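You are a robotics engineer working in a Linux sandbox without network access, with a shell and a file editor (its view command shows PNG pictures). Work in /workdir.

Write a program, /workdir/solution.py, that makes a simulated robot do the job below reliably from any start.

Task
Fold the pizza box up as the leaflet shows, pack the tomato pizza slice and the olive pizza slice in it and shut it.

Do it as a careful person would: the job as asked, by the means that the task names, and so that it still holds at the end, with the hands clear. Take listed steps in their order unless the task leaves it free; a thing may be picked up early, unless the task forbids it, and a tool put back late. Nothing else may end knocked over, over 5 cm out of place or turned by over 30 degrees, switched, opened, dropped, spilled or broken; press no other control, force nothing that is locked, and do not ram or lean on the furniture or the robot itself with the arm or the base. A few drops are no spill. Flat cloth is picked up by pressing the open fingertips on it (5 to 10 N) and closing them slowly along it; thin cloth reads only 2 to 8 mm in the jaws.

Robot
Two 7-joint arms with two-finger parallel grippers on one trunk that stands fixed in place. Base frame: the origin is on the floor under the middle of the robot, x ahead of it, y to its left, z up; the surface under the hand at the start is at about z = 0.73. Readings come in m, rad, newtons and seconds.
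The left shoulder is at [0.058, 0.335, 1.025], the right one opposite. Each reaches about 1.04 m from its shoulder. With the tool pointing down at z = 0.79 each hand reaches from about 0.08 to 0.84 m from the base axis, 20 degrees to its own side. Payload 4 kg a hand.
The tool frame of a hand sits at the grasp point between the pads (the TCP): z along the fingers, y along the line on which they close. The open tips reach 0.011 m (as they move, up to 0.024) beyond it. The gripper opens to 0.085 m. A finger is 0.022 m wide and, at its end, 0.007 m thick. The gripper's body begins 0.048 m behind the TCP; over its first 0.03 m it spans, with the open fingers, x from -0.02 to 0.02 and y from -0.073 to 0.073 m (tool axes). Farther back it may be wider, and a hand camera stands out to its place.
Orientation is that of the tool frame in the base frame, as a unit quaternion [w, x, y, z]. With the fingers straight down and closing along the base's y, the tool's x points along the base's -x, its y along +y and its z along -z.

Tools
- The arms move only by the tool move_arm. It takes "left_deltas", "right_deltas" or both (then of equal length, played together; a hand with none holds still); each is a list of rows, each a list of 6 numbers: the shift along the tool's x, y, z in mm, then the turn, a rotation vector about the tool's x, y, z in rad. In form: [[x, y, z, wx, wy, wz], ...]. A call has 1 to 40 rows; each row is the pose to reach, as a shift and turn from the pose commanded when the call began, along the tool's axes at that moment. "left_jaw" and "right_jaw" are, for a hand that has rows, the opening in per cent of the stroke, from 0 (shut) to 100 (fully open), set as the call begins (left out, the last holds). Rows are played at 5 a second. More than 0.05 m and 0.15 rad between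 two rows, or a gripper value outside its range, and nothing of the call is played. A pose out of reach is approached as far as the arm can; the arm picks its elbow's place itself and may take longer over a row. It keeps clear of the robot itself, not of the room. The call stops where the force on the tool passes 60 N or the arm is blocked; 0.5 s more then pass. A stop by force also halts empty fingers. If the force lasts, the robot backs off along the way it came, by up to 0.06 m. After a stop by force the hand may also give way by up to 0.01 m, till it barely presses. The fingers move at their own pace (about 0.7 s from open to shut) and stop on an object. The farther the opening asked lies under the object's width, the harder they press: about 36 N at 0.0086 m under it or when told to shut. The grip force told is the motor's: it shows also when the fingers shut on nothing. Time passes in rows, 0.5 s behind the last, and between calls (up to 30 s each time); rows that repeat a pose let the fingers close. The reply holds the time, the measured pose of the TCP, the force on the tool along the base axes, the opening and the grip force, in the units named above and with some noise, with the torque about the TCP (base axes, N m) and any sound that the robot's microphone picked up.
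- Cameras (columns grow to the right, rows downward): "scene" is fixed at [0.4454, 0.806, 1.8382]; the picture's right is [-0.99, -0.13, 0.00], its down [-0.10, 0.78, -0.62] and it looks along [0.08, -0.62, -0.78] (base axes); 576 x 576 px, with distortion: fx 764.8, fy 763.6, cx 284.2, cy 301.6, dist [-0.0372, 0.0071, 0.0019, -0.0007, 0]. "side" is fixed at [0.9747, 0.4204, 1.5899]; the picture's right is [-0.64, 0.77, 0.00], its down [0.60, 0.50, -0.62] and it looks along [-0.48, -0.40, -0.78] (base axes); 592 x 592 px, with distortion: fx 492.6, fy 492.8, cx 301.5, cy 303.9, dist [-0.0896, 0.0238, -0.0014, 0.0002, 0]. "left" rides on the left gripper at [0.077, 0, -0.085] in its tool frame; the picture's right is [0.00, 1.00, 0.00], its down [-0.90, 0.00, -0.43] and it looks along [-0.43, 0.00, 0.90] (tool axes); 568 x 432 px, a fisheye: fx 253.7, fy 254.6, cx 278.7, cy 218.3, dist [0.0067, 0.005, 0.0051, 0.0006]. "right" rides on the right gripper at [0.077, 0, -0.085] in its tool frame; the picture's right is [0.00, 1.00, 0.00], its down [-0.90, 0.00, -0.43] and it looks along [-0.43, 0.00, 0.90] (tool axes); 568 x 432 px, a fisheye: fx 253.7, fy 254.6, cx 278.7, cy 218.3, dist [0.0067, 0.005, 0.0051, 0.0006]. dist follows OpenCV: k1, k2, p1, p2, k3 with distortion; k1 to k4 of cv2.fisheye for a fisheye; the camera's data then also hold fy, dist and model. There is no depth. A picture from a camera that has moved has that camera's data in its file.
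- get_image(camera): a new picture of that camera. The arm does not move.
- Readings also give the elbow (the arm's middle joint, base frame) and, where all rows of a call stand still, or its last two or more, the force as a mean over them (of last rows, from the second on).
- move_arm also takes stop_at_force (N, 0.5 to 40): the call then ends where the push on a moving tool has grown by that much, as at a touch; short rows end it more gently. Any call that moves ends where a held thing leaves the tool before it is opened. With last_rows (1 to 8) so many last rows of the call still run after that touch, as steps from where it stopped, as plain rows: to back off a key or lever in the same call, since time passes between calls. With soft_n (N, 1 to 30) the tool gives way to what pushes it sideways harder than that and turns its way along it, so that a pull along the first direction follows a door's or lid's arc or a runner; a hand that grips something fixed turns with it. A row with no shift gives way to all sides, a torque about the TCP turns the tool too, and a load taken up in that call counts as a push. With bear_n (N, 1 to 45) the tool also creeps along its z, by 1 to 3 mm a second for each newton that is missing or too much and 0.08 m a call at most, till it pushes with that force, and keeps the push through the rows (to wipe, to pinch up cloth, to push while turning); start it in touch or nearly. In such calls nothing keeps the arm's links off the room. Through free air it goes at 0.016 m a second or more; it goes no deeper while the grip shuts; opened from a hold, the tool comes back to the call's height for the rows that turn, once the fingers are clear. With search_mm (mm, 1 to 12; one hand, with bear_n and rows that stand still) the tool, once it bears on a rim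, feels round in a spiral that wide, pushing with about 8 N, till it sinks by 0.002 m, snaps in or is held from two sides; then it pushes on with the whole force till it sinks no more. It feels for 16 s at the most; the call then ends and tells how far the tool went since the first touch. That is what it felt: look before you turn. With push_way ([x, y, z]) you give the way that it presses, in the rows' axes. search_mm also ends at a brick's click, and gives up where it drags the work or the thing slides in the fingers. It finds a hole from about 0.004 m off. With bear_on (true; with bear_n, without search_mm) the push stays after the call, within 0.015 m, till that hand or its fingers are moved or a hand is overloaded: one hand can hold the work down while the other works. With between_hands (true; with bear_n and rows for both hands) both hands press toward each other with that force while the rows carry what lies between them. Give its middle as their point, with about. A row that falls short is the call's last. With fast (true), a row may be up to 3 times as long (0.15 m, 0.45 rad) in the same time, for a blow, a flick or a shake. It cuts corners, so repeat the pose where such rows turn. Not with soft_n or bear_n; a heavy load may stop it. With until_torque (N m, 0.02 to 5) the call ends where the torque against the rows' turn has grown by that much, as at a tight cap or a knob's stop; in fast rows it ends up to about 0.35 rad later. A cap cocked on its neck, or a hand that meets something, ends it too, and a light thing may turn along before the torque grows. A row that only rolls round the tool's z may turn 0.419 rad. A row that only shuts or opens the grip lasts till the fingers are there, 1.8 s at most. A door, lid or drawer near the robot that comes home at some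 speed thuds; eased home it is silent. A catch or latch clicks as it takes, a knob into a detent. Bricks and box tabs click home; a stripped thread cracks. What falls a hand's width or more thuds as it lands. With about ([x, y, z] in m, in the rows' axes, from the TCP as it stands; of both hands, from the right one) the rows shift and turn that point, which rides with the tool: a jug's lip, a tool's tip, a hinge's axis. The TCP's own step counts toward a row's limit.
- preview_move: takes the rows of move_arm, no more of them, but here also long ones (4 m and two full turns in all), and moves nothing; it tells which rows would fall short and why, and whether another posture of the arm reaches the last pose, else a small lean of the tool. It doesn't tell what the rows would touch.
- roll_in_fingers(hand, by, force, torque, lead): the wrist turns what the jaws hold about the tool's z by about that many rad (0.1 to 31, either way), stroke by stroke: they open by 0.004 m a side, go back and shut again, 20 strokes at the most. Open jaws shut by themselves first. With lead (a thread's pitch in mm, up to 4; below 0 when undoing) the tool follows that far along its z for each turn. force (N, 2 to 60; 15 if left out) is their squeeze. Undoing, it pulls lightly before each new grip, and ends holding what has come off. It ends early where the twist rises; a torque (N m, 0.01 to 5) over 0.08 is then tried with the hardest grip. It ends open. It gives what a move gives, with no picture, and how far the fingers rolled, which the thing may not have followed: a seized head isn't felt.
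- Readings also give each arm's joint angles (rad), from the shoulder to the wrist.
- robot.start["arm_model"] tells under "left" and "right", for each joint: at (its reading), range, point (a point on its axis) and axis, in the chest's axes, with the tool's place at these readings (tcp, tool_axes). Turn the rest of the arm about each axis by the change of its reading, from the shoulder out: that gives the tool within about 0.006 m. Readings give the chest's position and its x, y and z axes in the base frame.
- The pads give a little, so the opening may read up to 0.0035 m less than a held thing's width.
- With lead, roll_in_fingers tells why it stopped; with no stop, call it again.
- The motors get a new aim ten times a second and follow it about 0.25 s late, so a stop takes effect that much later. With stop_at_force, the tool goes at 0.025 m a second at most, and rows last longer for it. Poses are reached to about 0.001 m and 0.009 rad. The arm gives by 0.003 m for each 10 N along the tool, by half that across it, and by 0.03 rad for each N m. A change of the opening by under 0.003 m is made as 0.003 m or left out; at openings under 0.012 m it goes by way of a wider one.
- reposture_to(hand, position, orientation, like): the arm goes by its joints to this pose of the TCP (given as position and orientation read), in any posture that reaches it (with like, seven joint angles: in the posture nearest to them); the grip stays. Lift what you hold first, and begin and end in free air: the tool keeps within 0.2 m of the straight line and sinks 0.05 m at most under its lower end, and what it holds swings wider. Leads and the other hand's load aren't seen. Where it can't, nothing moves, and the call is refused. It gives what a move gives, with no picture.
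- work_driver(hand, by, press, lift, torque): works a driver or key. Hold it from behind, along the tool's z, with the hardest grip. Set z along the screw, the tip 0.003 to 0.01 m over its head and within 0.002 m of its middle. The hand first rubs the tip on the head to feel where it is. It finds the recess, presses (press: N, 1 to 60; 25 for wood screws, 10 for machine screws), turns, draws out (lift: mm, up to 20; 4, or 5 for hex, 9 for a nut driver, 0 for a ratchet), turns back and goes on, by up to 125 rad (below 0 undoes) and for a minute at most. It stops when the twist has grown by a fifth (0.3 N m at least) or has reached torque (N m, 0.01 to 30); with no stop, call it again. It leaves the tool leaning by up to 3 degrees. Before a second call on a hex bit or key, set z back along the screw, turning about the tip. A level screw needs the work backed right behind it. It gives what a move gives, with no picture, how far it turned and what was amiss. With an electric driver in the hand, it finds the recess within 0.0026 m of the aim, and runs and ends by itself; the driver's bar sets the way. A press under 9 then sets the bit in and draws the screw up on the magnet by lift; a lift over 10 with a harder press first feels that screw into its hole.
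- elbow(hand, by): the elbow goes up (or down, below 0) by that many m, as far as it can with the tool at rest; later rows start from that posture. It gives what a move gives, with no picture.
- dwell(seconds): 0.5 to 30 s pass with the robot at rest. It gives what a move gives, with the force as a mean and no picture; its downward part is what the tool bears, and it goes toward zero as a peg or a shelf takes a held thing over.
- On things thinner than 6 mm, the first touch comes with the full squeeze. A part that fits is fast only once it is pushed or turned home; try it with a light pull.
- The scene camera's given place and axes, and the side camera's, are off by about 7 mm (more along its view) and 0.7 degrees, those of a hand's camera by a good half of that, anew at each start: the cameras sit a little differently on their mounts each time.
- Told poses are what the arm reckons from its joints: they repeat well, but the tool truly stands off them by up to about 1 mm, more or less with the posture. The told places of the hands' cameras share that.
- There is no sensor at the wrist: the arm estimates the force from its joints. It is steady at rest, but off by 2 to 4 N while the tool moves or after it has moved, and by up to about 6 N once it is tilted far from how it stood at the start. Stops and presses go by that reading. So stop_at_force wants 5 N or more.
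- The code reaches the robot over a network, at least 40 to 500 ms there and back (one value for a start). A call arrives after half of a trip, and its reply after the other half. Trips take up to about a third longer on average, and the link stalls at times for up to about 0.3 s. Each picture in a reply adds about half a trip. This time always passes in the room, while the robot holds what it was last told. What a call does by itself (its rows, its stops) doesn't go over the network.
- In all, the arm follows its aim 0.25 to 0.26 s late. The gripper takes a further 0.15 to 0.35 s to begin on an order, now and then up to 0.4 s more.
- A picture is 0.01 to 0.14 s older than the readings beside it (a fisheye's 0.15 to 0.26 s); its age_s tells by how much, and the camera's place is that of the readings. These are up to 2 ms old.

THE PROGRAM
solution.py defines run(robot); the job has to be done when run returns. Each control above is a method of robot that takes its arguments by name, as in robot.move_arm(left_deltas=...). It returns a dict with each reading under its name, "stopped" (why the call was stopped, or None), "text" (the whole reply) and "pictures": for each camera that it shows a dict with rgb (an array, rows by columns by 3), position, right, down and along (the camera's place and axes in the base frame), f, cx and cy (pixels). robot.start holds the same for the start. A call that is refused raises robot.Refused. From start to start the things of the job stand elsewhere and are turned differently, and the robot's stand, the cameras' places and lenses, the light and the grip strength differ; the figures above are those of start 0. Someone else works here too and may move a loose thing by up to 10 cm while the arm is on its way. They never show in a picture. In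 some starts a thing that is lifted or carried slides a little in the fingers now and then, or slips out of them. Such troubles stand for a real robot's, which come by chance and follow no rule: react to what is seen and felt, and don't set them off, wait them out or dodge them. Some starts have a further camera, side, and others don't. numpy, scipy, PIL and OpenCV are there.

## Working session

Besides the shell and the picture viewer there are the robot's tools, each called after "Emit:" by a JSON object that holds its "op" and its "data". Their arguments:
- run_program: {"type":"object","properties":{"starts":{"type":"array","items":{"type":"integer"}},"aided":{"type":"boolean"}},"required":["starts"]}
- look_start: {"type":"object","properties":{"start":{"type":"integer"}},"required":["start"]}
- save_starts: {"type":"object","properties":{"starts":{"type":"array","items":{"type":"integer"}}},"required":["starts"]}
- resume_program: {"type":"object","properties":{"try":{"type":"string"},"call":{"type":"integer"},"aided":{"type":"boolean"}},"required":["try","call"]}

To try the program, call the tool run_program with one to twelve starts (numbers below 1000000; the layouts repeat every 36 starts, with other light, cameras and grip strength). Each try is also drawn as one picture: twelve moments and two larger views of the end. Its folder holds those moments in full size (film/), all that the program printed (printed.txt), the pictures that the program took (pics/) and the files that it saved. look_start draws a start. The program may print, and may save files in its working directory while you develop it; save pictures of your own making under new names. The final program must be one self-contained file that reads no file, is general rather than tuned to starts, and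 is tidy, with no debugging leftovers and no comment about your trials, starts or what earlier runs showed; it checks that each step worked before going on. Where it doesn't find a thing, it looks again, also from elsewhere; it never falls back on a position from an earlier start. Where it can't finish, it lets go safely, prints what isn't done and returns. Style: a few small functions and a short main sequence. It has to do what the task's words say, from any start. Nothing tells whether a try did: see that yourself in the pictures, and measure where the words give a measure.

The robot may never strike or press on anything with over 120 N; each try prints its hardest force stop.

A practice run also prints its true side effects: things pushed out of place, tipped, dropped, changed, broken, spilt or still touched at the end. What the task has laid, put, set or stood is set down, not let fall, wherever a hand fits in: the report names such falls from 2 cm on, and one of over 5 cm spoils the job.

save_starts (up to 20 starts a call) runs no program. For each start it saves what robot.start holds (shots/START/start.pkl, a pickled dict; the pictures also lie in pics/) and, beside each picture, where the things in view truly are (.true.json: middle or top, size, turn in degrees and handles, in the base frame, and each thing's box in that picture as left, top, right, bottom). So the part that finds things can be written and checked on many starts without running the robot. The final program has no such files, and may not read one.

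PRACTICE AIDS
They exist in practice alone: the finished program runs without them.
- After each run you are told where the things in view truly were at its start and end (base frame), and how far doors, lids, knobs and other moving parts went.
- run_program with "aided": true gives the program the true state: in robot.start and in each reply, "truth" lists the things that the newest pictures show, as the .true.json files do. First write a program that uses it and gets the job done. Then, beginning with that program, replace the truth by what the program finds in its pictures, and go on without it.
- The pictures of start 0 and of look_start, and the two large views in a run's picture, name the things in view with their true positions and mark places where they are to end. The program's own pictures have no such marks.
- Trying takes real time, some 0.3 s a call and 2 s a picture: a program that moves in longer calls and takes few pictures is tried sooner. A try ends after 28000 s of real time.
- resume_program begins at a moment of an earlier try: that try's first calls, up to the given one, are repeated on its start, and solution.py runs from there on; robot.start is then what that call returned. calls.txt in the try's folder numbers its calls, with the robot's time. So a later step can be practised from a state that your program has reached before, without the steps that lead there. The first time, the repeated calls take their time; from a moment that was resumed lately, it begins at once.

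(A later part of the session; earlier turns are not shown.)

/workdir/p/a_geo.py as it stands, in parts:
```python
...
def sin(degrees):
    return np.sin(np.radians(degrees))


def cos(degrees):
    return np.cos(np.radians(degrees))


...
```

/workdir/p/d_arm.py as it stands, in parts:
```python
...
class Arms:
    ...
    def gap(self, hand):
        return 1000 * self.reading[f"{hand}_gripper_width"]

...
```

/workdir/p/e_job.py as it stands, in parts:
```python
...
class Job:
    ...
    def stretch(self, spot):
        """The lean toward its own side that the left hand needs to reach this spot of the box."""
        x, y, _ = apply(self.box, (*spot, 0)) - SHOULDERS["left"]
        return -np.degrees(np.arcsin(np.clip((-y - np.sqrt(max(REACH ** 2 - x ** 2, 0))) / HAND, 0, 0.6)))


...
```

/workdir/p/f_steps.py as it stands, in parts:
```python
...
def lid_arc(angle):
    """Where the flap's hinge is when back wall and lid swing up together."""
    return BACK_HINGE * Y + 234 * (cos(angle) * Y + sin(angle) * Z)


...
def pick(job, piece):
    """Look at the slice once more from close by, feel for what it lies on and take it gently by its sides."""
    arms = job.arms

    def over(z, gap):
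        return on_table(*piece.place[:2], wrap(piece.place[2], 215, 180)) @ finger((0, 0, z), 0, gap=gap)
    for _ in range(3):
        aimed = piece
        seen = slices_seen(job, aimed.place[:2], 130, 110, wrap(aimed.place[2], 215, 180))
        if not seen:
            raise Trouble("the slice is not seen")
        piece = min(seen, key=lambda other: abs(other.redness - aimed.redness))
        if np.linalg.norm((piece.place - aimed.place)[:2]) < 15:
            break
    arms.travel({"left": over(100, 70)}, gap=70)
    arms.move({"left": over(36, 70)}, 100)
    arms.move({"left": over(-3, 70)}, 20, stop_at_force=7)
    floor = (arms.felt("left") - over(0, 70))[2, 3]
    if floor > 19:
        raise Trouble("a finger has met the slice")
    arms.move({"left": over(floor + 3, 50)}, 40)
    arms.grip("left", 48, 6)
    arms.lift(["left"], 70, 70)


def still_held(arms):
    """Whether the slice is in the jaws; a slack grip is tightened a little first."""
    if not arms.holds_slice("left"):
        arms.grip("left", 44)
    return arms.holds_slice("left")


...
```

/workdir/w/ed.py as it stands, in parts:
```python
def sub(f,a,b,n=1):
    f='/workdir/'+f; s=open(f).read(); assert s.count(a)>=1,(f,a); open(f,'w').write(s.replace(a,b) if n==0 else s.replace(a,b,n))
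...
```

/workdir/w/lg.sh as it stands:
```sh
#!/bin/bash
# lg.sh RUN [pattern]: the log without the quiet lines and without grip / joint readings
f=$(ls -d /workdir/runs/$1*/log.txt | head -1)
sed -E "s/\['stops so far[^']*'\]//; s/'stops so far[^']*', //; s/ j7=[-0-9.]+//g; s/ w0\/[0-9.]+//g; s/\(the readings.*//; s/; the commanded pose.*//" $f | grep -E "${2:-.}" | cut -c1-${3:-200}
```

View /workdir/runs/059_start114/film.png

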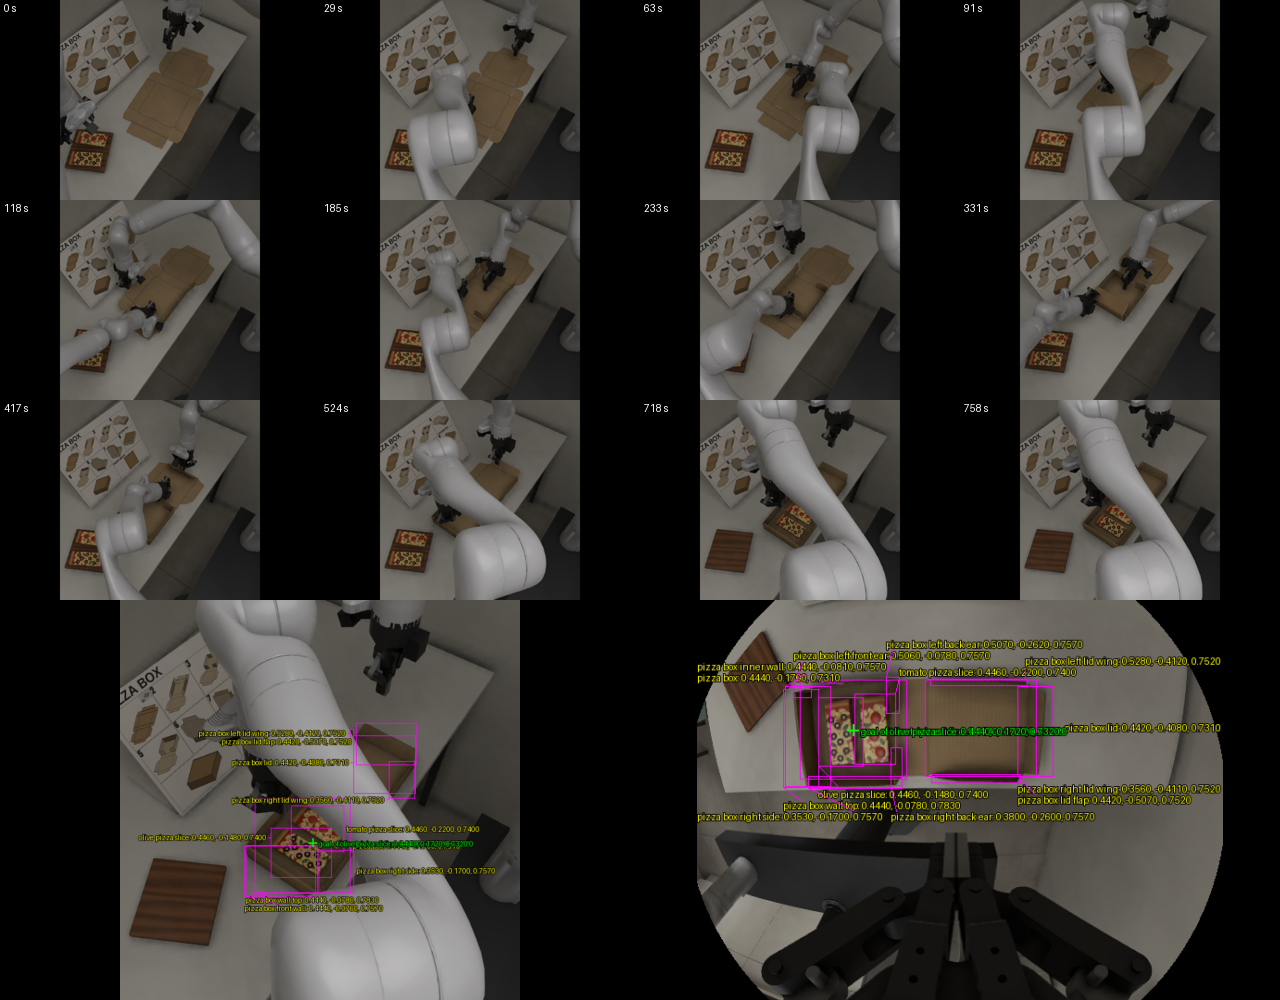

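```bash
cd /workdir && cat w/dbg.py; grep -n -E "tomato|olive" runs/059_start114/log.txt | cut -c1-220; for r in 059_start1{20,26,29,38,40} 058_start* 055_start*; do echo $r; w/lg.sh $r "pick.grip|still_held|put.travel" 150; done
```

```text
# ================================================================ practice harness (not part of the final program)
import builtins, pickle, traceback, time as _time
np.set_printoptions(precision=1, suppress=True, linewidth=220)
def print(*a):
    with open('log.txt', 'a') as f: builtins.print(*a, file=f)
SHORT = {'near side': 'right side', 'far side': 'left side', 'near wing': 'right lid wing', 'far wing': 'left lid wing', 'flap': 'lid flap',
         **{f'{a} {e} ear': f'{b} {e} ear' for a, b in (('near', 'right'), ('far', 'left')) for e in ('front', 'back')}}
abbr = lambda n: ''.join(w[0] if i < len(n.split()) - 1 else w[:4] for i, w in enumerate(n.split()))
class Spy:
    def __init__(s, robot):
        s.r, s.start, s.Refused, s.n, s.T, s.t, s.seen, s.fresh = robot, robot.start, robot.Refused, BASE, {}, 0, {}, set()
        s.note(robot.start)
    def note(s, r):
        t = r.get('truth')
        if t:
            for x in (t['things'] if isinstance(t, dict) else t): s.T[x['name']] = x; s.fresh.add(x['name'])
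        s.t = r.get('t', s.t)
    def angle(s, n): return s.T.get('pizza box ' + SHORT.get(n, n), {}).get('now')
    def changes(s):
        o = []
        for n in PANELS:
            a = s.angle(n)
            if a is not None and abs(a - s.seen.get(n, 0)) > 2.5: s.seen[n] = a; o.append('%s=%.0f' % (abbr(n), a))
        for n, t in s.T.items():
            if n in ('pizza box', 'tomato pizza slice', 'olive pizza slice', 'serving board', 'pizza box leaflet'):
                k = np.r_[np.array(t['centre']) * 1000, t['yaw'] % 360, t['tilt']]
                if n not in s.seen or abs(k - s.seen[n]).max() > 2.5: s.seen[n] = k; o.append('%s%s' % (n.split()[0 if 'slice' in n else -1], k.round().astype(int).tolist()))
        return ' '.join(o)
    def __getattr__(s, name):
        def call(**kw):
            r = getattr(s.r, name)(**kw); s.n += 1; s.note(r)
            if name != 'get_image':
                extra = [l[:170] for l in r['text'].split('\n') if l and not l.startswith(('stopped: no', 'stopped: None', 't:', 'left_', 'right_', 'chest', 'stops so far', 'left joints', 'right joints'))]
                who = [f.name for f in traceback.extract_stack()[:-1] if f.name not in ('call', 'play', 'move', 'run', 'attempt', '<module>', '_run', '_run_code', '_run_module_as_main', 'run_steps')][-2:]
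                hs = [h for h in HANDS if h + '_deltas' in kw] or [kw.get('hand', 'left')]
                print('%s%d t%.0f %s' % ('!' if extra else ' ', s.n, s.t, '.'.join(who)), *['%s F%s w%.0f/%.1f j7=%.1f' % (h[0], np.round(r[h + '_contact_force']).astype(int).tolist(), r[h + '_gripper_width'] * 1000, r[h + '_grasp_force'], r[h + '_joint angles'][6]) for h in hs], s.changes(), extra or '')
            return r
        return call
    def place(s):
        P = []; Q = []
        for n, q in ((' left side', (-91, 0)), (' right side', (91, 0)), (' front wall', (0, -94.6)), (' back wall', (0, 94.7)), (' lid flap', None), ('', (0, 0))):
            t = s.T.get('pizza box' + n)
            if t and q and 'pizza box' + n in s.fresh: P.append(t['pivot' if n else 'centre'][:2]); Q.append(q)
        if len(P) < 3: return None
        P = np.array(P) @ [1000, 1000j]; Q = np.array(Q) @ [1, 1j]
        r = ((P - P.mean()) * np.conj(Q - Q.mean())).sum(); r /= abs(r); c = P.mean() - r * Q.mean()
        return np.array([c.real, c.imag, np.degrees(np.angle(r)) % 360])
_see, _fit, _attempt, _survey, _find = Job.see, fit_box, attempt, survey, find_slices
LAST = {}; ONCE = True
def fit_box(*a, **k):
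    r = _fit(*a, **k); LAST['q'] = '%d/%d' % ((r[3] < 2).sum(), len(r[3])); return r
def state(job): return dict(place=job.place, angles=job.angles, mounts=job.mounts, whites=job.whites, edge=job.edge, slices=[tuple(p) for p in job.slices])
def report(job, tag, hinges=()):
    spy = job.robot; tr = spy.place()
    err = None if tr is None else np.r_[job.place[:2] - tr[:2], wrap(job.place[2] - tr[2])]
    off = ['%s %.0f/%.0f' % (abbr(n), a, spy.angle(n)) for n, a in job.angles.items() if spy.angle(n) is not None and (n in hinges or abs(a - spy.angle(n)) > 14 and not n.endswith(' ear'))]
    print('%s%d %s' % ('*' if err is not None and abs(err).max() > 2.5 else '-', spy.n, tag), job.place, 'err', err, LAST.get('q'), *off, spy.changes())
def see(job, hands, hinges=(), **k):
    spy = job.robot; spy.fresh.clear(); before = pickle.loads(pickle.dumps(state(job))); n = spy.n
    try: return _see(job, hands, hinges, **k)
    finally:
        report(job, 'see ' + ''.join(h[0] for h in hands), hinges)
        LOG.append(dict(n=n, hands=list(hands), hinges=list(hinges), before=before, truth=spy.place(), angles={a: spy.angle(a) for a in PANELS})); pickle.dump(LOG, open('sees.pkl', 'wb'))
Job.see = see; LOG = []
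_locate = Job.locate
def locate(job, views, hinges=()):
    if len(views) == 1: job.robot.fresh.clear()
    r = _locate(job, views, hinges); LAST['q'] = r[2]; d = r[0] - job.place
    if len(views) == 1 and (r[2] < 45 or np.any(abs(d) > (6, 6, 2))): print('*%d confirm' % job.robot.n, d, r[2])
    return r
Job.locate = locate
def find_slices(*a):
    r = _find(*a); print('-  slices', [(p.place.round().tolist(), round(float(p.redness), 2)) for p in r]); return r
def attempt(job, step):
    print('#STEP', step.name, 'call', job.robot.n, 't%.0f' % job.robot.t); pickle.dump(state(job), open('state_%d.pkl' % job.robot.n, 'wb'))
    _attempt(job, step)
    if step.name.startswith('shut'): job.arms.wait(20); job.look(step.wanted)
def survey(job):
    if STATE:
        job.__dict__.update(STATE); job.slices = [Slice(*p) for p in job.slices]; return
    _survey(job); report(job, 'survey'); print('-  edge', job.edge, 'board', job.board, job.mounts)
_run = run
def run(robot):
    global BASE, STATE
    if STATES:
        _, BASE, name, n, STATE = min(STATES, key=lambda s: abs(s[0] - robot.start["t"]))
        STEPS[:] = STEPS[[s.name for s in STEPS].index(name):][:n]
    spy = Spy(robot)
    try: _run(spy)
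    except Exception: print('!CRASH', traceback.format_exc())
    print('#END call', spy.n, 't%.0f' % spy.t, {abbr(n): round(spy.angle(n)) for n in PANELS if spy.angle(n) is not None})
1: 1 t1 survey.survey l F[-1, 3, 2] w0/18.1 j7=2.5 r F[1, 3, 1] w0/31.8 j7=-2.7 box[460, -281, 731, 187, 0] tomato[608, 43, 750, 206, 0] olive[568, 119, 750, 211, 0] board[588, 81, 736, 118, 0] 
287: 302 t640 pick.lift l F[0, 2, 1] w48/0.6 j7=-0.6 tomato[608, 44, 808, 206, 0] 
289: 304 t646 put.travel l F[0, 2, 0] w45/2.1 j7=-0.8 tomato[446, -221, 801, 180, 0] 
290:!305 t649 pack.put l F[1, 2, 2] w45/2.8 j7=-0.7 tomato[447, -221, 740, 180, 0] ['stopped in row 13 (left hand): the held thing left the tool; the commanded pose is now the measured one']
308: 323 t672 pick.lift l F[0, 3, -1] w49/2.0 j7=-0.6 olive[568, 119, 809, 211, 0] 
309: 324 t676 put.travel l F[-1, 3, 0] w49/1.5 j7=-0.6 olive[446, -148, 804, 180, 0] 
310: 325 t680 pack.put l F[-1, 2, 2] w49/1.4 j7=-0.6 olive[446, -148, 740, 180, 0] 
059_start120
 317 t746 pick.grip l F[1, 0, 1] w49/2.2  
 319 t753 put.travel l F[0, 0, -1] w49/1.6 tomato[443, -169, 803, 179, 0] 
 336 t784 pick.grip l F[2, 0, 1] w49/3.0  
!338 t788 put.travel l F[1, -1, 0] w48/1.8 olive[542, 33, 800, 90, 0] ['stopped in row 8 (left hand): the held thing left the tool
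 339 t792 put.travel l F[1, -1, 0] w48/2.4 olive[446, -97, 798, 179, 0] 
059_start126
 302 t725 pick.grip l F[0, -1, 1] w48/2.9  
 304 t731 put.travel l F[0, 1, -1] w48/2.2 tomato[443, -161, 804, 179, 0] 
 321 t761 pick.grip l F[0, 1, 2] w49/2.5  
 323 t767 put.travel l F[0, 1, 0] w48/1.7 olive[445, -89, 802, 179, 0] 
059_start129
 301 t658 pick.grip l F[1, -2, 2] w49/2.2  
 303 t664 put.travel l F[0, 0, -2] w49/1.6 tomato[446, -157, 803, 0, 0] 
 320 t689 pick.grip l F[0, -1, 0] w49/2.0  
 322 t694 put.travel l F[0, -2, -2] w49/1.3 olive[447, -84, 804, 0, 0] 
059_start138
 280 t651 pick.grip l F[0, -1, 0] w47/3.1  
 282 t657 put.travel l F[2, 1, 0] w47/3.0 tomato[392, -92, 803, 359, 0] 
 299 t685 pick.grip l F[2, 0, 2] w49/2.6  
 301 t690 put.travel l F[1, 0, -1] w48/2.4 olive[394, -19, 802, 0, 0] 
059_start140
 280 t600 pick.grip l F[1, 1, 1] w49/2.5  
 282 t605 put.travel l F[0, 1, 1] w49/1.6 olive[343, -61, 803, 180, 0] 
 299 t632 pick.grip l F[0, 2, 2] w49/2.3  
 301 t637 put.travel l F[0, 1, 0] w49/1.4 tomato[343, 13, 804, 179, 0] 
058_start*
 278 t624 pick.grip l F[1, 0, 1] w48/2.0  
 280 t630 put.travel l F[0, 0, 0] w48/2.3 tomato[441, -60, 803, 179, 0] 
 297 t660 pick.grip l F[2, -1, 3] w49/2.2  
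 299 t666 put.travel l F[-1, -1, -1] w49/1.9 olive[442, 11, 802, 180, 0] 
055_start*
 262 t546 pick.grip l F[0, -1, 2] w48/2.2  
 264 t552 put.travel l F[1, 0, -1] w48/1.4 tomato[343, -65, 802, 0, 0] 
!281 t577 pick.grip l F[1, -1, -1] w49/1.0  ['stopped in row 7 (left hand): the held thing left the tool
 282 t578 pick.grip l F[1, 0, 0] w49/0.7  
 284 t583 put.travel l F[1, 0, 0] w48/1.0 olive[342, 11, 803, 0, 0] 
```

```bash
cd /workdir && cat w/mk.py; cat w/exp.py | head -60; cat w/ed.py; sed -n 296,310p runs/059_start114/calls.txt | cut -c1-250; w/lg.sh 059_start140 "slices|pick|put" 200
```

```text
"""mk.py [final] | [exp] [run:call[:steps] ...]: build solution.py"""
import sys,glob,pickle,re,numpy as np
src=''.join(open(f).read() for f in sorted(glob.glob('/workdir/p/*.py')))
a=sys.argv[1:]
if a!=['final']:
    states=[]; exp='exp' in a
    for rc in a:
        if rc=='exp': continue
        run,call,n=(rc+':99').split(':')[:3]; d=glob.glob(f'/workdir/runs/{run}*')[0]; log=open(d+'/log.txt').read()
        m=re.search(r'#STEP (.*) call %s t(\d+)'%call,log)
        if m: states.append((float(m[2]),int(call),m[1],int(n),pickle.load(open(f'{d}/state_{call}.pkl','rb'))))
        else:
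            name=[x[0] for x in re.findall(r'#STEP (.*) call (\d+)',log) if int(x[1])<int(call)][-1]
            t=[float(x[1]) for x in re.findall(r'^[ !](\d+) t(\d+)',log,re.M) if int(x[0])<=int(call)][-1]
            states.append((t,int(call),name,int(n),[r for r in pickle.load(open(d+'/sees.pkl','rb')) if r['n']>=int(call)][0]['before']))
    np.set_printoptions(precision=5,linewidth=10**6)
    src+='\nfrom numpy import array\nSTATES=%r\nBASE,STATE=0,None\n'%(states,)+open('/workdir/w/dbg.py').read()
    if exp: src+=open('/workdir/w/exp.py').read()
open('/workdir/solution.py','w').write(src); compile(src,'s','exec')

def show(job, tag):
    s = job.robot; b = s.T['pizza box']; r = job.arms.reading
    print('   >', tag, {abbr(n): s.angle(n) for n in ('front wall', 'wall top', 'inner wall', 'back wall', 'lid', 'near side', 'far side', 'near back ear', 'near front ear')}, np.array(b['centre']) * 1000, b['tilt'], 'L', np.array(r['left_contact_force']), apply(np.linalg.inv(job.box), job.arms.felt('left')[:3, 3]), 'R', np.array(r['right_contact_force']))
def probe(job):
    arms = job.arms
    job.hold("left", (0, -5), -25, "right", job.at(lid_arc(0) + 100 * Z, gap=56)); show(job, 'hold')
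    A = (0, 5, 10, 20, 30, 40, 50, 60, 70, 80, 88)
    swing = [job.at(lid_arc(a) + 10 * Z, gap=1.5) for a in A]
    arms.move({"right": swing[0]}, 100, gap=56)
    pinch(job, "right", swing[0]); show(job, 'pinch')
    for a, p in list(zip(A, swing))[2:] + list(zip(A, swing))[-2::-2]:
        arms.move({"right": p}, 100, pushing=True); show(job, a)
    arms.grip("right", 85)
STEPS[:] = [Step('the back wall', probe, {})]
def sub(f,a,b,n=1):
    f='/workdir/'+f; s=open(f).read(); assert s.count(a)>=1,(f,a); open(f,'w').write(s.replace(a,b) if n==0 else s.replace(a,b,n))
def between(f,a,b,new):
    f='/workdir/'+f; s=open(f).read(); i=s.index(a); j=s.index(b,i+1) if b else len(s); open(f,'w').write(s[:i]+new+s[j:])
296 630.7 s move_arm
297 632.1 s move_arm
298 634.6 s move_arm
299 635.4 s move_arm
300 637.7 s move_arm
301 638.5 s move_arm
302 640.1 s move_arm
303 641.9 s move_arm
304 645.5 s move_arm
305 649.0 s move_arm
306 649.8 s move_arm
307 651.8 s move_arm
308 653.2 s move_arm
309 654.0 s move_arm
310 655.4 s move_arm
-  slices [([392.0, 228.0, 81.0], 1.52), ([478.0, 216.0, 86.0], 1.32)]
-  slices [([392.0, 227.0, 81.0], 1.45), ([478.0, 216.0, 86.0], 1.3)]
#STEP packing the slices call 263 t574
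 264 t577 slices_seen.lift l F[2, 0, 2]  
 265 t579 slices_seen.travel l F[1, 1, 2]  
-  slices []
 267 t581 slices_seen.lift l F[1, 1, 2]  
 268 t584 slices_seen.travel l F[1, 0, 2]  
-  slices [([393.0, 226.0, 81.0], 1.44), ([478.0, 215.0, 86.0], 1.31)]
 270 t585 slices_seen.lift l F[1, 0, 2]  
 271 t588 slices_seen.travel l F[1, 0, 3]  
-  slices [([478.0, 216.0, 85.0], 1.34), ([392.0, 228.0, 81.0], 1.54)]
 273 t590 slices_seen.lift l F[1, 0, 3]  
 274 t591 slices_seen.travel l F[1, 0, 1]  
-  slices [([392.0, 227.0, 80.0], 1.41), ([478.0, 216.0, 86.0], 1.29)]
 276 t593 pick.travel l F[1, 0, 2] w70/0.0  
 277 t594 pack.pick l F[-1, 2, 1] w71/0.1  
!278 t597 pack.pick l F[0, 1, 2] w71/1.1  ["stopped in row 9 (left hand): the force on the tool changed by as much as was asked
 279 t598 pack.pick l F[0, 1, 0] w71/0.0  
 280 t600 pick.grip l F[1, 1, 1] w49/2.5  
 281 t602 pick.lift l F[0, 1, 1] w49/1.6 olive[479, 216, 809, 86, 0] 
 282 t605 put.travel l F[0, 1, 1] w49/1.6 olive[343, -61, 803, 180, 0] 
 283 t609 pack.put l F[1, 0, 0] w49/1.7 olive[343, -60, 740, 179, 0] 
 284 t611 put.grip l F[0, 1, 1] w58/0.0  
 285 t612 put.lift l F[-1, 0, 2] w58/0.0  
 286 t613 slices_seen.lift l F[0, 1, 1] w58/0.1  
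 287 t615 slices_seen.travel l F[0, 0, 1]  
-  slices [([341.0, -59.0, -1.0], 1.3)]
 289 t616 slices_seen.lift l F[0, 0, 1]  
 290 t618 slices_seen.travel l F[2, 0, 1]  
-  slices [([393.0, 227.0, 81.0], 1.43)]
 292 t620 slices_seen.lift l F[1, 0, 1]  
 293 t623 slices_seen.travel l F[0, 1, 2]  
-  slices [([392.0, 228.0, 80.0], 1.54)]
 295 t625 pick.travel l F[0, 2, 2] w71/0.0  
 296 t626 pack.pick l F[0, 1, 2] w71/0.0  
!297 t629 pack.pick l F[1, 2, 3] w71/0.1  ["stopped in row 8 (left hand): the force on the tool changed by as much as was asked
 298 t630 pack.pick l F[0, 2, 1] w71/0.1  
 299 t632 pick.grip l F[0, 2, 2] w49/2.3  
 300 t634 pick.lift l F[1, 1, -1] w49/1.6 tomato[392, 228, 809, 80, 0] 
 301 t637 put.travel l F[0, 1, 0] w49/1.4 tomato[343, 13, 804, 179, 0] 
 302 t641 pack.put l F[0, 0, 2] w49/2.2 tomato[343, 13, 741, 179, 0] 
 303 t643 put.grip l F[0, 0, 3] w58/0.2  
 304 t644 put.lift l F[0, 1, 1] w58/0.1  
 305 t645 slices_seen.lift l F[0, 1, 0] w58/0.2  
 306 t646 slices_seen.travel l F[0, 1, 0]  
-  slices [([341.0, 12.0, 0.0], 1.48), ([341.0, -58.0, -1.0], 1.3)]
```

```bash
cd /workdir && cat p/b_vis.py p/c_vis.py
```

```text
# ---------------------------------------------------------------- seeing

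CARD_TINT = 0.42  # by how much log(red / blue) of the card lies above that of the table
FOLDS = (90, 100, 80, 70, 60, 50, 40, 30, 20, 0, -12, -24)


def table_tint(picture):
    """The tint that is frequent in the picture together with the tint of card."""
    rgb = cv2.GaussianBlur(picture["rgb"].astype(np.float32), (0, 0), 1.5)
    rgb = rgb[rgb.min(2) > 30]
    counts, bins = np.histogram(np.log(rgb[:, 0] / rgb[:, 2]), np.arange(-0.3, 1.3, 0.02))
    counts, apart = np.convolve(counts, [1, 2, 3, 2, 1], "same"), round(CARD_TINT / 0.02)
    return bins[np.argmax(counts[:-apart] * counts[apart:].astype(float))] + 0.01


class View:
    """A picture of a hand's camera. `tint` is 0 on the table and 1 on card."""

    def __init__(self, hand, picture, mount, white):
        self.hand, self.picture, self.white = hand, picture, white
        self.told = shift(1000 * np.array(picture["position"]))
        self.told[:3, :3] = Rotation.from_matrix(
            np.column_stack([picture[axis] for axis in ("right", "down", "along")])).as_matrix()
        self.camera = self.mounted(mount)
        self.rgb = cv2.GaussianBlur(picture["rgb"].astype(np.float32), (0, 0), 0.7) + 1
        down, across = np.indices(self.rgb.shape[:2])
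        down, across = (down - picture["cy"]) / picture["f"], abs(across - picture["cx"]) / picture["f"]
        self.rgb[(down > 0.27) | (down > 0.07) & (across < 0.16)] = np.nan
        self.tint = np.minimum((np.log(self.rgb[..., 0] / self.rgb[..., 2]) - white) / CARD_TINT, 1)
        self.tint[~(self.rgb.max(2) > 22)] = np.nan

    def mounted(self, mount):
        return self.told @ shift(mount[:3]) @ turn(mount[3:])

    def sample(self, image, xy, z=TABLE):
        """The image's values at a two-dimensional array of places on a level plane."""
        rays = apply(np.linalg.inv(self.camera), np.dstack([xy, np.full(xy.shape[:2], z)]))
        radius = np.hypot(rays[..., 0], rays[..., 1]) + 1e-9
        angle = np.arctan2(radius, rays[..., 2])
        scale = angle * np.polyval([*self.picture["dist"][::-1], 1], angle ** 2) / radius
        u = self.picture["f"] * scale * rays[..., 0] + self.picture["cx"]
        v = self.picture["fy"] * scale * rays[..., 1] + self.picture["cy"]
        u[angle > 1.15] = -9
        return cv2.remap(image, np.float32(u), np.float32(v), cv2.INTER_LINEAR, borderValue=[np.nan] * 4)

    def evidence(self, xy):
        """+1 where card is seen, -1 where the table is, 0 where neither."""
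        return np.nan_to_num(np.clip(4 * self.sample(self.tint, xy) - 2, -1, 1))

    def steepness(self, xy):
        """1 straight under the camera, less where it sees the table at a slant."""
        height = self.camera[2, 3] - TABLE
        return height / np.hypot(height, np.linalg.norm(xy - self.camera[:2, 3], axis=-1))


def cast(camera, points):
    """Where the rays from a camera through these points meet the table."""
    eye = camera[:3, 3]
    return eye[:2] + (points[:, :2] - eye[:2]) * (eye[2] - TABLE) / np.maximum(eye[2] - points[:, 2:], 10)


def grid(middle, half, step):
    """Places in a square; the rows run along y."""
    offsets = np.arange(-half, half + step / 2, step)
    return np.dstack(np.meshgrid(middle[0] + offsets, middle[1] + offsets))


def paint(polygons, places):
    """1 at the places of a grid that these polygons cover."""
    mask, step = np.zeros(places.shape[:2], np.float32), places[0, 1, 0] - places[0, 0, 0]
    for polygon in polygons:
        cv2.fillConvexPoly(mask, np.int32((polygon - places[0, 0]) / step * 16), 1, shift=4)
    return mask


def silhouette(view, place, angles):
    return [cast(view.camera, corners) for corners in folded(on_table(*place), angles)]


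def best_match(evidence, places, templates):
    """The score and the (x, y, yaw) at which one of the templates, given by yaw, fits best."""
    best = (-np.inf, None)
    for yaw, template in templates:
        scores = cv2.filter2D(evidence, -1, template, borderType=cv2.BORDER_CONSTANT)
        index = np.unravel_index(scores.argmax(), scores.shape)
        if scores[index] > best[0]:
            best = (scores[index], np.array([*places[index], yaw]))
    return best


def search_box(views, place, angles, yaws):
    """The box's rough place, from where its silhouette covers the most card and the least table."""
    places = grid(place[:2], 600, 5)
    evidence = np.float32(sum(view.evidence(places) for view in views))

    def template(yaw):
        mask = sum(paint(silhouette(view, (*place[:2], yaw), angles), grid(place[:2], 400, 5)) for view in views)
        return 1.5 * mask - 0.5 * cv2.dilate(mask, np.ones((7, 7)))
    return best_match(evidence, places, ((yaw, template(yaw)) for yaw in yaws))[1]


def search_angles(views, place, angles, names):
    """The angles, with those of the named hinges chosen to explain the views best; upright ones win a tie."""
    places = grid(apply(on_table(*place), 85 * Y), 400, 2.5)
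    evidence = [view.evidence(places) * view.steepness(places) ** 3 for view in views]
    candidates = [{**angles, **dict(zip(names, folds))} for folds in product(FOLDS, repeat=len(names))]
    scores = np.array([sum((paint(silhouette(view, place, candidate), places) * seen).sum()
                           for view, seen in zip(views, evidence)) for candidate in candidates])
    return candidates[np.argmax(scores > scores.max() - 8)]


def rim():
    """Points along the edges of all panels: each lies a share of the way between two corners."""
    rows, first = [], 0
    for panel in PANELS.values():
        for i, corner in enumerate(panel.outline):
            j = (i + 1) % len(panel.outline)
            count = int(np.linalg.norm(panel.outline[j] - corner) / 7)
            rows += [(first + i, first + j, (k + 1) / (count + 1)) for k in range(count)]
        first += len(panel.outline)
    start, end, share = np.array(rows).T
    return start.astype(int), end.astype(int), share[:, None]


def rim_points(corners, which=slice(None), table=rim()):
    start, end, share = (column[which] for column in table)
    corners = np.vstack(corners)
    along = corners[end] - corners[start]
    return corners[start] + share * along, along


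def find_edges(view, place, angles, reach):
    """Where the card's edge is seen within `reach` of the silhouette.

    Returns the indices of the rim points, their outward normals and the edge in the camera's frame."""
    corners = folded(on_table(*place), angles)
    points, along = rim_points(corners)
    flat = cast(view.camera, points)
    normal = (cast(view.camera, points + along / 100) - flat)[:, ::-1] * (1, -1)
    normal /= np.linalg.norm(normal, axis=1, keepdims=True) + 1e-9
    places = grid(np.mean(flat, axis=0), 500, 2)
    mask = paint(silhouette(view, place, angles), places)

    def covered(distance):
        cells = np.rint((flat + distance * normal - places[0, 0]) / 2).astype(int).clip(0, len(mask) - 1)
        return mask[cells[:, 1], cells[:, 0]] > 0
    normal[covered(5)] *= -1
    which = np.flatnonzero(covered(-5) & ~covered(5) & ~covered(9))
    offsets = np.arange(-reach - 4, reach + 4.1, 0.5)
    profile = view.sample(view.tint, flat[which, None] + offsets[:, None] * normal[which, None])
    means = np.lib.stride_tricks.sliding_window_view(profile, 8, axis=1).mean(2)
    inner, outer = means[:, :-9], means[:, 9:]
    drop = np.where((inner > 0.5) & (outer < 0.5), inner - outer, 0)
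    weight = np.clip(drop - 0.8 * drop.max(1, keepdims=True), 0, None) + 1e-9
    offset = weight @ offsets[8:-8] / weight.sum(1)
    good = (drop.max(1) > 0.4) & (abs(offset) < reach - 1)
    edge = np.c_[flat[which] + offset[:, None] * normal[which], np.full(len(which), TABLE)]
    return which[good], normal[which[good]], apply(np.linalg.inv(view.camera), edge[good])


def fit_box(views, place, angles, reaches=(24, 16, 10, 6), mounts=None):
    """Fit the box's place and bent hinges, and the cameras' `mounts` if given, to the card's edges.

    Returns the place, the angles, the mounts and how many points of the rim agree with the fit."""
    names = [name for name in angles if angles[name]]
    first = np.r_[place, 0, [angles[name] for name in names], [0.0] * (12 if mounts else 0)]
    leeway = np.r_[99, 99, 99, 1, [10] * len(names), [4, 4, 6, 0.5, 0.5, 0.5] * (2 if mounts else 0)]

    def unpack(values):
        return values[:3], {**angles, **dict(zip(names, values[4:]))}, \
            mounts and dict(zip(HANDS, values[-12:].reshape(2, 6)))

    def misses(values, edges):
        place, angles, mounts = unpack(values)
        corners, rows = folded(on_table(*place), angles), []
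        for view, (which, normal, edge) in zip(views, edges):
            camera = view.mounted(mounts[view.hand]) if mounts else view.camera
            gap = cast(camera, apply(camera, edge)) - cast(camera, rim_points(corners, which)[0])
            rows.append((gap * normal).sum(1) - values[3])
        return np.concatenate(rows)

    def cost(values, edges, scale):
        miss = misses(values, edges) / scale
        return np.r_[(values - first) / leeway, scale * np.sign(miss) * np.sqrt(np.log1p(miss ** 2))]

    values = first
    for reach in reaches:
        edges = [find_edges(view, *unpack(values)[:2], reach) for view in views]
        values = least_squares(cost, values, args=(edges, reach / 5), x_scale=np.minimum(leeway, 4), max_nfev=20).x
        for view in views if mounts else ():
            view.camera = view.mounted(unpack(values)[2][view.hand])
    return *unpack(values), abs(misses(values, edges))


Slice = namedtuple("Slice", "place redness")
SLICE = np.array([(-62.5, -27, 0), (62.5, -27, 0), (62.5, 27, 0), (-62.5, 27, 0)])


def slice_mask(place, places, margin=0):
    return paint([apply(on_table(*place), SLICE + margin * np.sign(SLICE))[:, :2]], places)


def slice_templates(yaws, step):
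    """For each yaw, weights that give the mean over a slice less the mean around it."""
    for yaw in yaws:
        inner, outer = (slice_mask((0, 0, yaw), grid((0, 0), 84, step), margin) for margin in (-step / 2, 8))
        yield yaw, inner / inner.sum() - (outer - inner) / (outer - inner).sum()


def find_slices(view, middle, half):
    """The slices in a square of the table, told by their toppings' speckles, which are no straight edges."""
    places, found = grid(middle, half + 80, 3), []
    rgb = view.sample(view.rgb, places, TABLE + 22)
    warm = np.uint8((rgb[..., 0] > 1.3 * np.exp(view.white) * rgb[..., 2]) & (places[..., 1] < BENCH_END))
    warm = cv2.erode(cv2.morphologyEx(warm, cv2.MORPH_CLOSE, np.ones((7, 7))), np.ones((7, 7)))
    green = rgb[..., 1] / np.nanpercentile(view.rgb[..., 1], 95)
    texture = np.sqrt(np.nan_to_num(cv2.cornerMinEigenVal(np.float32(np.nan_to_num(green)), 5)).clip(0))
    speckle = np.clip(texture / 0.04 - 0.5, 0, 1) * warm
    for _ in range(4):
        score, place = best_match(speckle, places, slice_templates(range(0, 180, 9), 3))
        if score < 0.35 or len(found) == 2:
            break
        if np.all(abs(place[:2] - middle) < half):
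            found.append(measure_slice(view, place))
            place = found[-1].place
        speckle[slice_mask(place, places, 12) > 0] = 0
    return found


def measure_slice(view, place):
    """Fit a rectangle to the slice's warm colour."""
    places = grid(place[:2], 100, 1)
    rgb = view.sample(view.rgb, places, TABLE + 24)
    warmth = np.nan_to_num(rgb[..., 0] - np.exp(view.white) * rgb[..., 2])
    warmth = cv2.morphologyEx(warmth, cv2.MORPH_CLOSE, cv2.getStructuringElement(cv2.MORPH_ELLIPSE, (17, 17)))
    for spread in (16, 3):
        level = np.median(warmth[slice_mask(place, places, -8) > 0]) + 1
        evidence = np.clip(warmth / level - 0.6, 0, 0.3) * slice_mask(place, places, 24)
        place = best_match(evidence, places, slice_templates(place[2] + np.linspace(-spread, spread, 7), 1))[1]
    topping = np.nansum(rgb[slice_mask(place, places, -12) > 0], axis=0) + 1
    return Slice(place, topping[0] / topping[1])


def table_edge(views, y):
    """The x of the last long step from dark to bright in front of the robot."""
    places = grid((300, y), 400, 2)[:, 125:245]
    light = np.log(np.vstack([view.sample(view.rgb, places)[..., 0] for view in views]))
    rise = np.ma.median(np.ma.masked_invalid(light[:, 5:] - light[:, :-5]), axis=0).filled(0)
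    steps = np.flatnonzero(rise > 0.1)
    if not len(steps):
        raise Trouble("the table's edge is not seen")
    return places[0, steps[-1], 0]
```

```bash
cd /workdir && python3 - <<'E'
import sys; sys.path.insert(0,'w')
from ed import *
sub('p/f_steps.py','''        piece = min(seen, key=lambda other: abs(other.redness - aimed.redness))
        if np.linalg.norm((piece.place - aimed.place)[:2]) < 15:
            break
''','''        moved = [np.linalg.norm((other.place - aimed.place)[:2]) for other in seen]
        piece = seen[np.argmin([way + 300 * abs(other.redness - aimed.redness) for way, other in zip(moved, seen)])]
        if np.linalg.norm((piece.place - aimed.place)[:2]) < 15:
            break
''')
sub('p/f_steps.py','''    arms = job.arms

    def on_flap(angle, slope=None):
        """The jaws on the flap, which stands at `slope` or else in line with them."""
        tilt = max(100 + 0.6 * angle, 90 - job.stretch((0, 330)))
        tip = lid_arc(angle) + 21 * (cos(slope or tilt) * Y + sin(slope or tilt) * Z)
''','''    arms, nearer = job.arms, 45 * (job.stretch((0, 330)) < -35)

    def on_flap(angle, slope=None):
        """The jaws on the flap, which stands at `slope` or else in line with them."""
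        tilt = max(100 + 0.6 * angle, 90 - job.stretch((nearer, 330)))
        tip = lid_arc(angle) + nearer * X + 21 * (cos(slope or tilt) * Y + sin(slope or tilt) * Z)
''')
open('w/exp.py','w').write('''
def still_held(arms):
    return arms.gap("left") > 40
''')
E
python3 w/mk.py exp 059_start114:286
```

```text
(no output)
```

Emit:
{"op": "resume_program", "data": {"try": "059_start114", "call": 286, "aided": true}}

```text
start 114: the program ran to its end; ended at 763 s after 69 calls; force stops 0; side effects: none; picture: runs/060_start114/film.png
truly, at the start (base frame, m): pizza box middle [0.46, -0.281, 0.731], turned -173.0 degrees; tomato pizza slice middle [0.608, 0.043, 0.75], turned -154.0 degrees; pizza box inside top [0.46, -0.282, 0.732], turned -173.0 degrees; olive pizza slice middle [0.568, 0.119, 0.75], turned -149.0 degrees; serving board middle [0.588, 0.081, 0.736], turned 118.0 degrees; pizza box back wall middle [0.476, -0.401, 0.731], turned to -0.0 degrees (shut 90.0, open 0.0); pizza box left back ear middle [0.591, -0.385, 0.731], turned to 0.0 degrees (shut 90.0, open 0.0); pizza box lid middle [0.491, -0.517, 0.731], turned to 0.0 degrees (shut 90.0, open 0.0); pizza box right back ear middle [0.36, -0.415, 0.731], turned to 0.0 degrees (shut 90.0, open 0.0); pizza box left side middle [0.576, -0.266, 0.731], turned to 0.0 degrees (shut 90.0, open 0.0); pizza box left lid wing middle [0.599, -0.507, 0.731], turned to 0.0 degrees (shut 90.0, open 0.0); pizza box right side middle [0.344, -0.296, 0.731], turned to -0.0 degrees (shut 90.0, open 0.0); pizza box right lid wing middle [0.384, -0.535, 0.731], turned to 0.0 degrees (shut 90.0, open 0.0); pizza box inner wall middle [0.438, -0.106, 0.731], turned to -0.0 degrees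 (shut 90.0, open 0.0); pizza box left front ear middle [0.56, -0.146, 0.731], turned to -0.0 degrees (shut 90.0, open 0.0); pizza box wall top middle [0.441, -0.133, 0.731], turned to -0.0 degrees (shut 90.0, open 0.0)
truly, at the end (base frame, m): pizza box middle [0.441, -0.167, 0.731], turned 180.0 degrees; tomato pizza slice middle [0.44, -0.213, 0.74], turned 179.0 degrees; pizza box inside top [0.441, -0.168, 0.732], turned 180.0 degrees; olive pizza slice middle [0.441, -0.14, 0.74], turned -180.0 degrees; pizza box wall top middle [0.441, -0.075, 0.783], turned to 94.9 degrees (shut 90.0, open 0.0); pizza box lid middle [0.441, -0.173, 0.782], turned to 92.6 degrees (shut 90.0, open 0.0); pizza box lid flap middle [0.441, -0.081, 0.76], turned to 87.3 degrees (shut 90.0, open 0.0); pizza box front wall middle [0.441, -0.072, 0.757], turned to 89.5 degrees (shut 90.0, open 0.0); pizza box inner wall middle [0.441, -0.077, 0.757], turned to 84.3 degrees (shut 90.0, open 0.0); pizza box right front ear middle [0.379, -0.075, 0.757], turned to 89.6 degrees (shut 90.0, open 0.0); pizza box left front ear middle [0.503, -0.075, 0.757], turned to 89.6 degrees (shut 90.0, open 0.0); pizza box right lid wing middle [0.355, -0.169, 0.762], turned to 92.9 degrees (shut 90.0, open 0.0); pizza box back wall middle [0.441, -0.263, 0.757], turned to 87.7 degrees (shut 90.0, open 0.0); pizza box right back ear middle [0.378, -0.26, 0.757], turned to 89.5 degrees (shut 90.0, open 0.0); pizza box right side middle [0.35, -0.167, 0.757], turned to 89.7 degrees (shut 90.0, open 0.0); pizza box left back ear middle [0.504, -0.26, 0.757], turned to 89.5 degrees (shut 90.0, open 0.0)
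truly, parts that move: pizza box back wall turns from 90 (shut) to 0 (open) degrees: -0 at the start, -3.9 to 90.5 on the way, 87.7 at the end; pizza box left back ear turns from 90 (shut) to 0 (open) degrees: 0 at the start, -25.7 to 157.4 on the way, 89.5 at the end; pizza box lid turns from 90 (shut) to 0 (open) degrees: 0 at the start, -0.8 to 92.6 on the way, 92.6 at the end; pizza box right back ear turns from 90 (shut) to 0 (open) degrees: 0 at the start, -24.6 to 159.8 on the way, 89.5 at the end; pizza box left side turns from 90 (shut) to 0 (open) degrees: 0 at the start, 0 to 148.2 on the way, 89.7 at the end; pizza box left lid wing turns from 90 (shut) to 0 (open) degrees: 0 at the start, 0 to 157.2 on the way, 93.7 at the end; pizza box right side turns from 90 (shut) to 0 (open) degrees: -0 at the start, -0 to 147.9 on the way, 89.7 at the end; pizza box right lid wing turns from 90 (shut) to 0 (open) degrees: 0 at the start, 0 to 155.9 on the way, 92.9 at the end
```

```bash
cd /workdir && w/lg.sh 060_start114 . 200 | head -60
```

```text
#STEP packing the slices call 286 t617
 287 t618 slices_seen.lift l F[0, 1, 1] fwall=90 wtop=95 iwall=84 nside=90 nwing=93 nbear=94 nfear=90 fwing=94 fbear=93 ffear=90 box[444, -170, 731, 180, 0] tomato[608, 43, 750, 206, 0] olive[568, 119
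 288 t620 slices_seen.travel l F[0, 1, 0] fside=90 
-  slices []
 290 t622 slices_seen.lift l F[0, 2, -1]  
 291 t624 slices_seen.travel l F[-1, 2, 1] flap=68 board[588, 81, 736, 118, 0] 
-  slices [([568.0, 123.0, 31.0], 1.2), ([608.0, 45.0, 26.0], 1.48)]
 293 t625 slices_seen.lift l F[-2, 2, 2]  
 294 t627 slices_seen.travel l F[-1, 4, 1]  
-  slices [([566.0, 122.0, 31.0], 1.16), ([608.0, 45.0, 26.0], 1.46)]
 296 t629 pick.travel l F[0, 2, 1] w71/0.1  
 297 t630 pack.pick l F[0, 2, 1] w71/0.0  
!298 t633 pack.pick l F[-1, 2, 6] w61/0.7  ["stopped in row 10 (left hand): the force on the tool changed by as much as was asked
 299 t634 pack.pick l F[1, 2, -1] w70/0.0  
 300 t636 pick.grip l F[0, 2, 2] w49/1.8  
 301 t638 pick.lift l F[0, 2, 0] w49/1.8 tomato[607, 44, 808, 206, 0] 
 302 t642 put.travel l F[0, 2, 0] w49/1.8 tomato[443, -220, 803, 180, 0] 
 303 t645 pack.put l F[1, 2, 2] w49/1.6 tomato[443, -220, 740, 180, 0] 
 304 t647 put.grip l F[1, 3, 2] w58/0.1  
 305 t648 put.lift l F[0, 3, 0] w58/0.0  
 306 t649 slices_seen.lift l F[-1, 4, 1] w58/0.1  
 307 t650 slices_seen.travel l F[1, 2, 1]  
-  slices [([441.0, -218.0, -1.0], 1.46)]
 309 t652 slices_seen.lift l F[2, 2, 1]  
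 310 t654 slices_seen.travel l F[1, 1, 2]  
-  slices [([568.0, 122.0, 31.0], 1.2)]
 312 t655 slices_seen.lift l F[0, 2, 2]  
 313 t657 slices_seen.travel l F[1, 3, 2]  
-  slices [([568.0, 121.0, 31.0], 1.24)]
 315 t659 pick.travel l F[0, 3, 0] w70/0.2  
 316 t660 pack.pick l F[-1, 2, 2] w70/0.0  
!317 t663 pack.pick l F[0, 2, 6] w61/0.3  ["stopped in row 9 (left hand): the force on the tool changed by as much as was asked
 318 t664 pack.pick l F[-1, 3, 1] w70/0.0  
 319 t666 pick.grip l F[-1, 2, 3] w49/2.1  
 320 t668 pick.lift l F[1, 2, 0] w49/1.2 olive[567, 121, 808, 211, 0] 
 321 t672 put.travel l F[0, 2, 0] w49/1.9 olive[445, -147, 804, 180, 0] 
 322 t675 pack.put l F[-1, 1, 1] w49/1.9 olive[445, -147, 741, 180, 0] 
 323 t677 put.grip l F[0, 1, 2] w58/0.1  
 324 t678 put.lift l F[0, 1, 0] w58/0.1  
 325 t679 slices_seen.lift l F[2, 0, 1] w58/0.1  
 326 t681 slices_seen.travel l F[0, 2, 2]  
-  slices [([442.0, -218.0, 0.0], 1.47), ([446.0, -147.0, 0.0], 1.2)]
#STEP shutting the lid call 327 t681
 328 t684 lift_lid.travel r F[-2, 0, 3]  
 329 t686 lift_lid.travel l F[-1, 2, 1] w52/0.1  
 330 t689 back_lid.lift_lid l F[0, 4, 2] w52/0.0  
 331 t692 lift_lid.pinch l F[0, 4, 5] w2/35.2 flap=128 box[444, -200, 731, 180, 0] tomato[443, -246, 740, 179, 0] olive[444, -173, 740, 180, 0] 
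 332 t696 back_lid.lift_lid l F[-2, 2, 2] w2/35.8 bwall=43 lid=11 flap=79 box[443, -167, 731, 180, 0] tomato[442, -213, 740, 179, 0] olive[443, -140, 740, 180, 0] 
 333 t698 back_lid.travel r F[-1, 1, 3] w80/0.0  
 334 t700 shut.back_lid r F[-1, -4, 4] w80/0.0 bwall=40 lid=4 flap=84 box[442, -148, 737, 180, 3] tomato[441, -194, 749, 179, 3] olive[442, -121, 744, 180, 3] 
 335 t702 back_lid.grip l F[-1, 2, 1] w51/0.0 bwall=43 lid=9 flap=67 box[442, -149, 731, 180, 0] tomato[441, -195, 740, 179, 0] olive[442, -121, 740, 180, 0] 
 336 t703 shut.back_lid l F[-2, 3, 0] w51/0.1  
 337 t706 shut.travel l F[-1, 4, 3]  
 338 t709 shut l F[0, 6, 1] bwall=48 box[441, -167, 731, 180, 0] tomato[441, -213, 740, 179, 0] olive[441, -139, 740, 180, 0] 
 339 t714 shut r F[-2, 0, 5] w80/0.0 bwall=90 lid=68 
 340 t716 shut l F[-2, 3, 0]  
 341 t719 shut l F[-2, 6, 5] bwall=86 lid=74 flap=106 
 342 t721 shut l F[0, 4, 0] r F[-1, 1, 3] w80/0.3 lid=83 flap=95 nbear=91 
 343 t723 shut l F[-2, 3, -1]  
 344 t725 shut r F[-2, 2, 3] w80/0.2 lid=93 flap=87 fbear=90 
```

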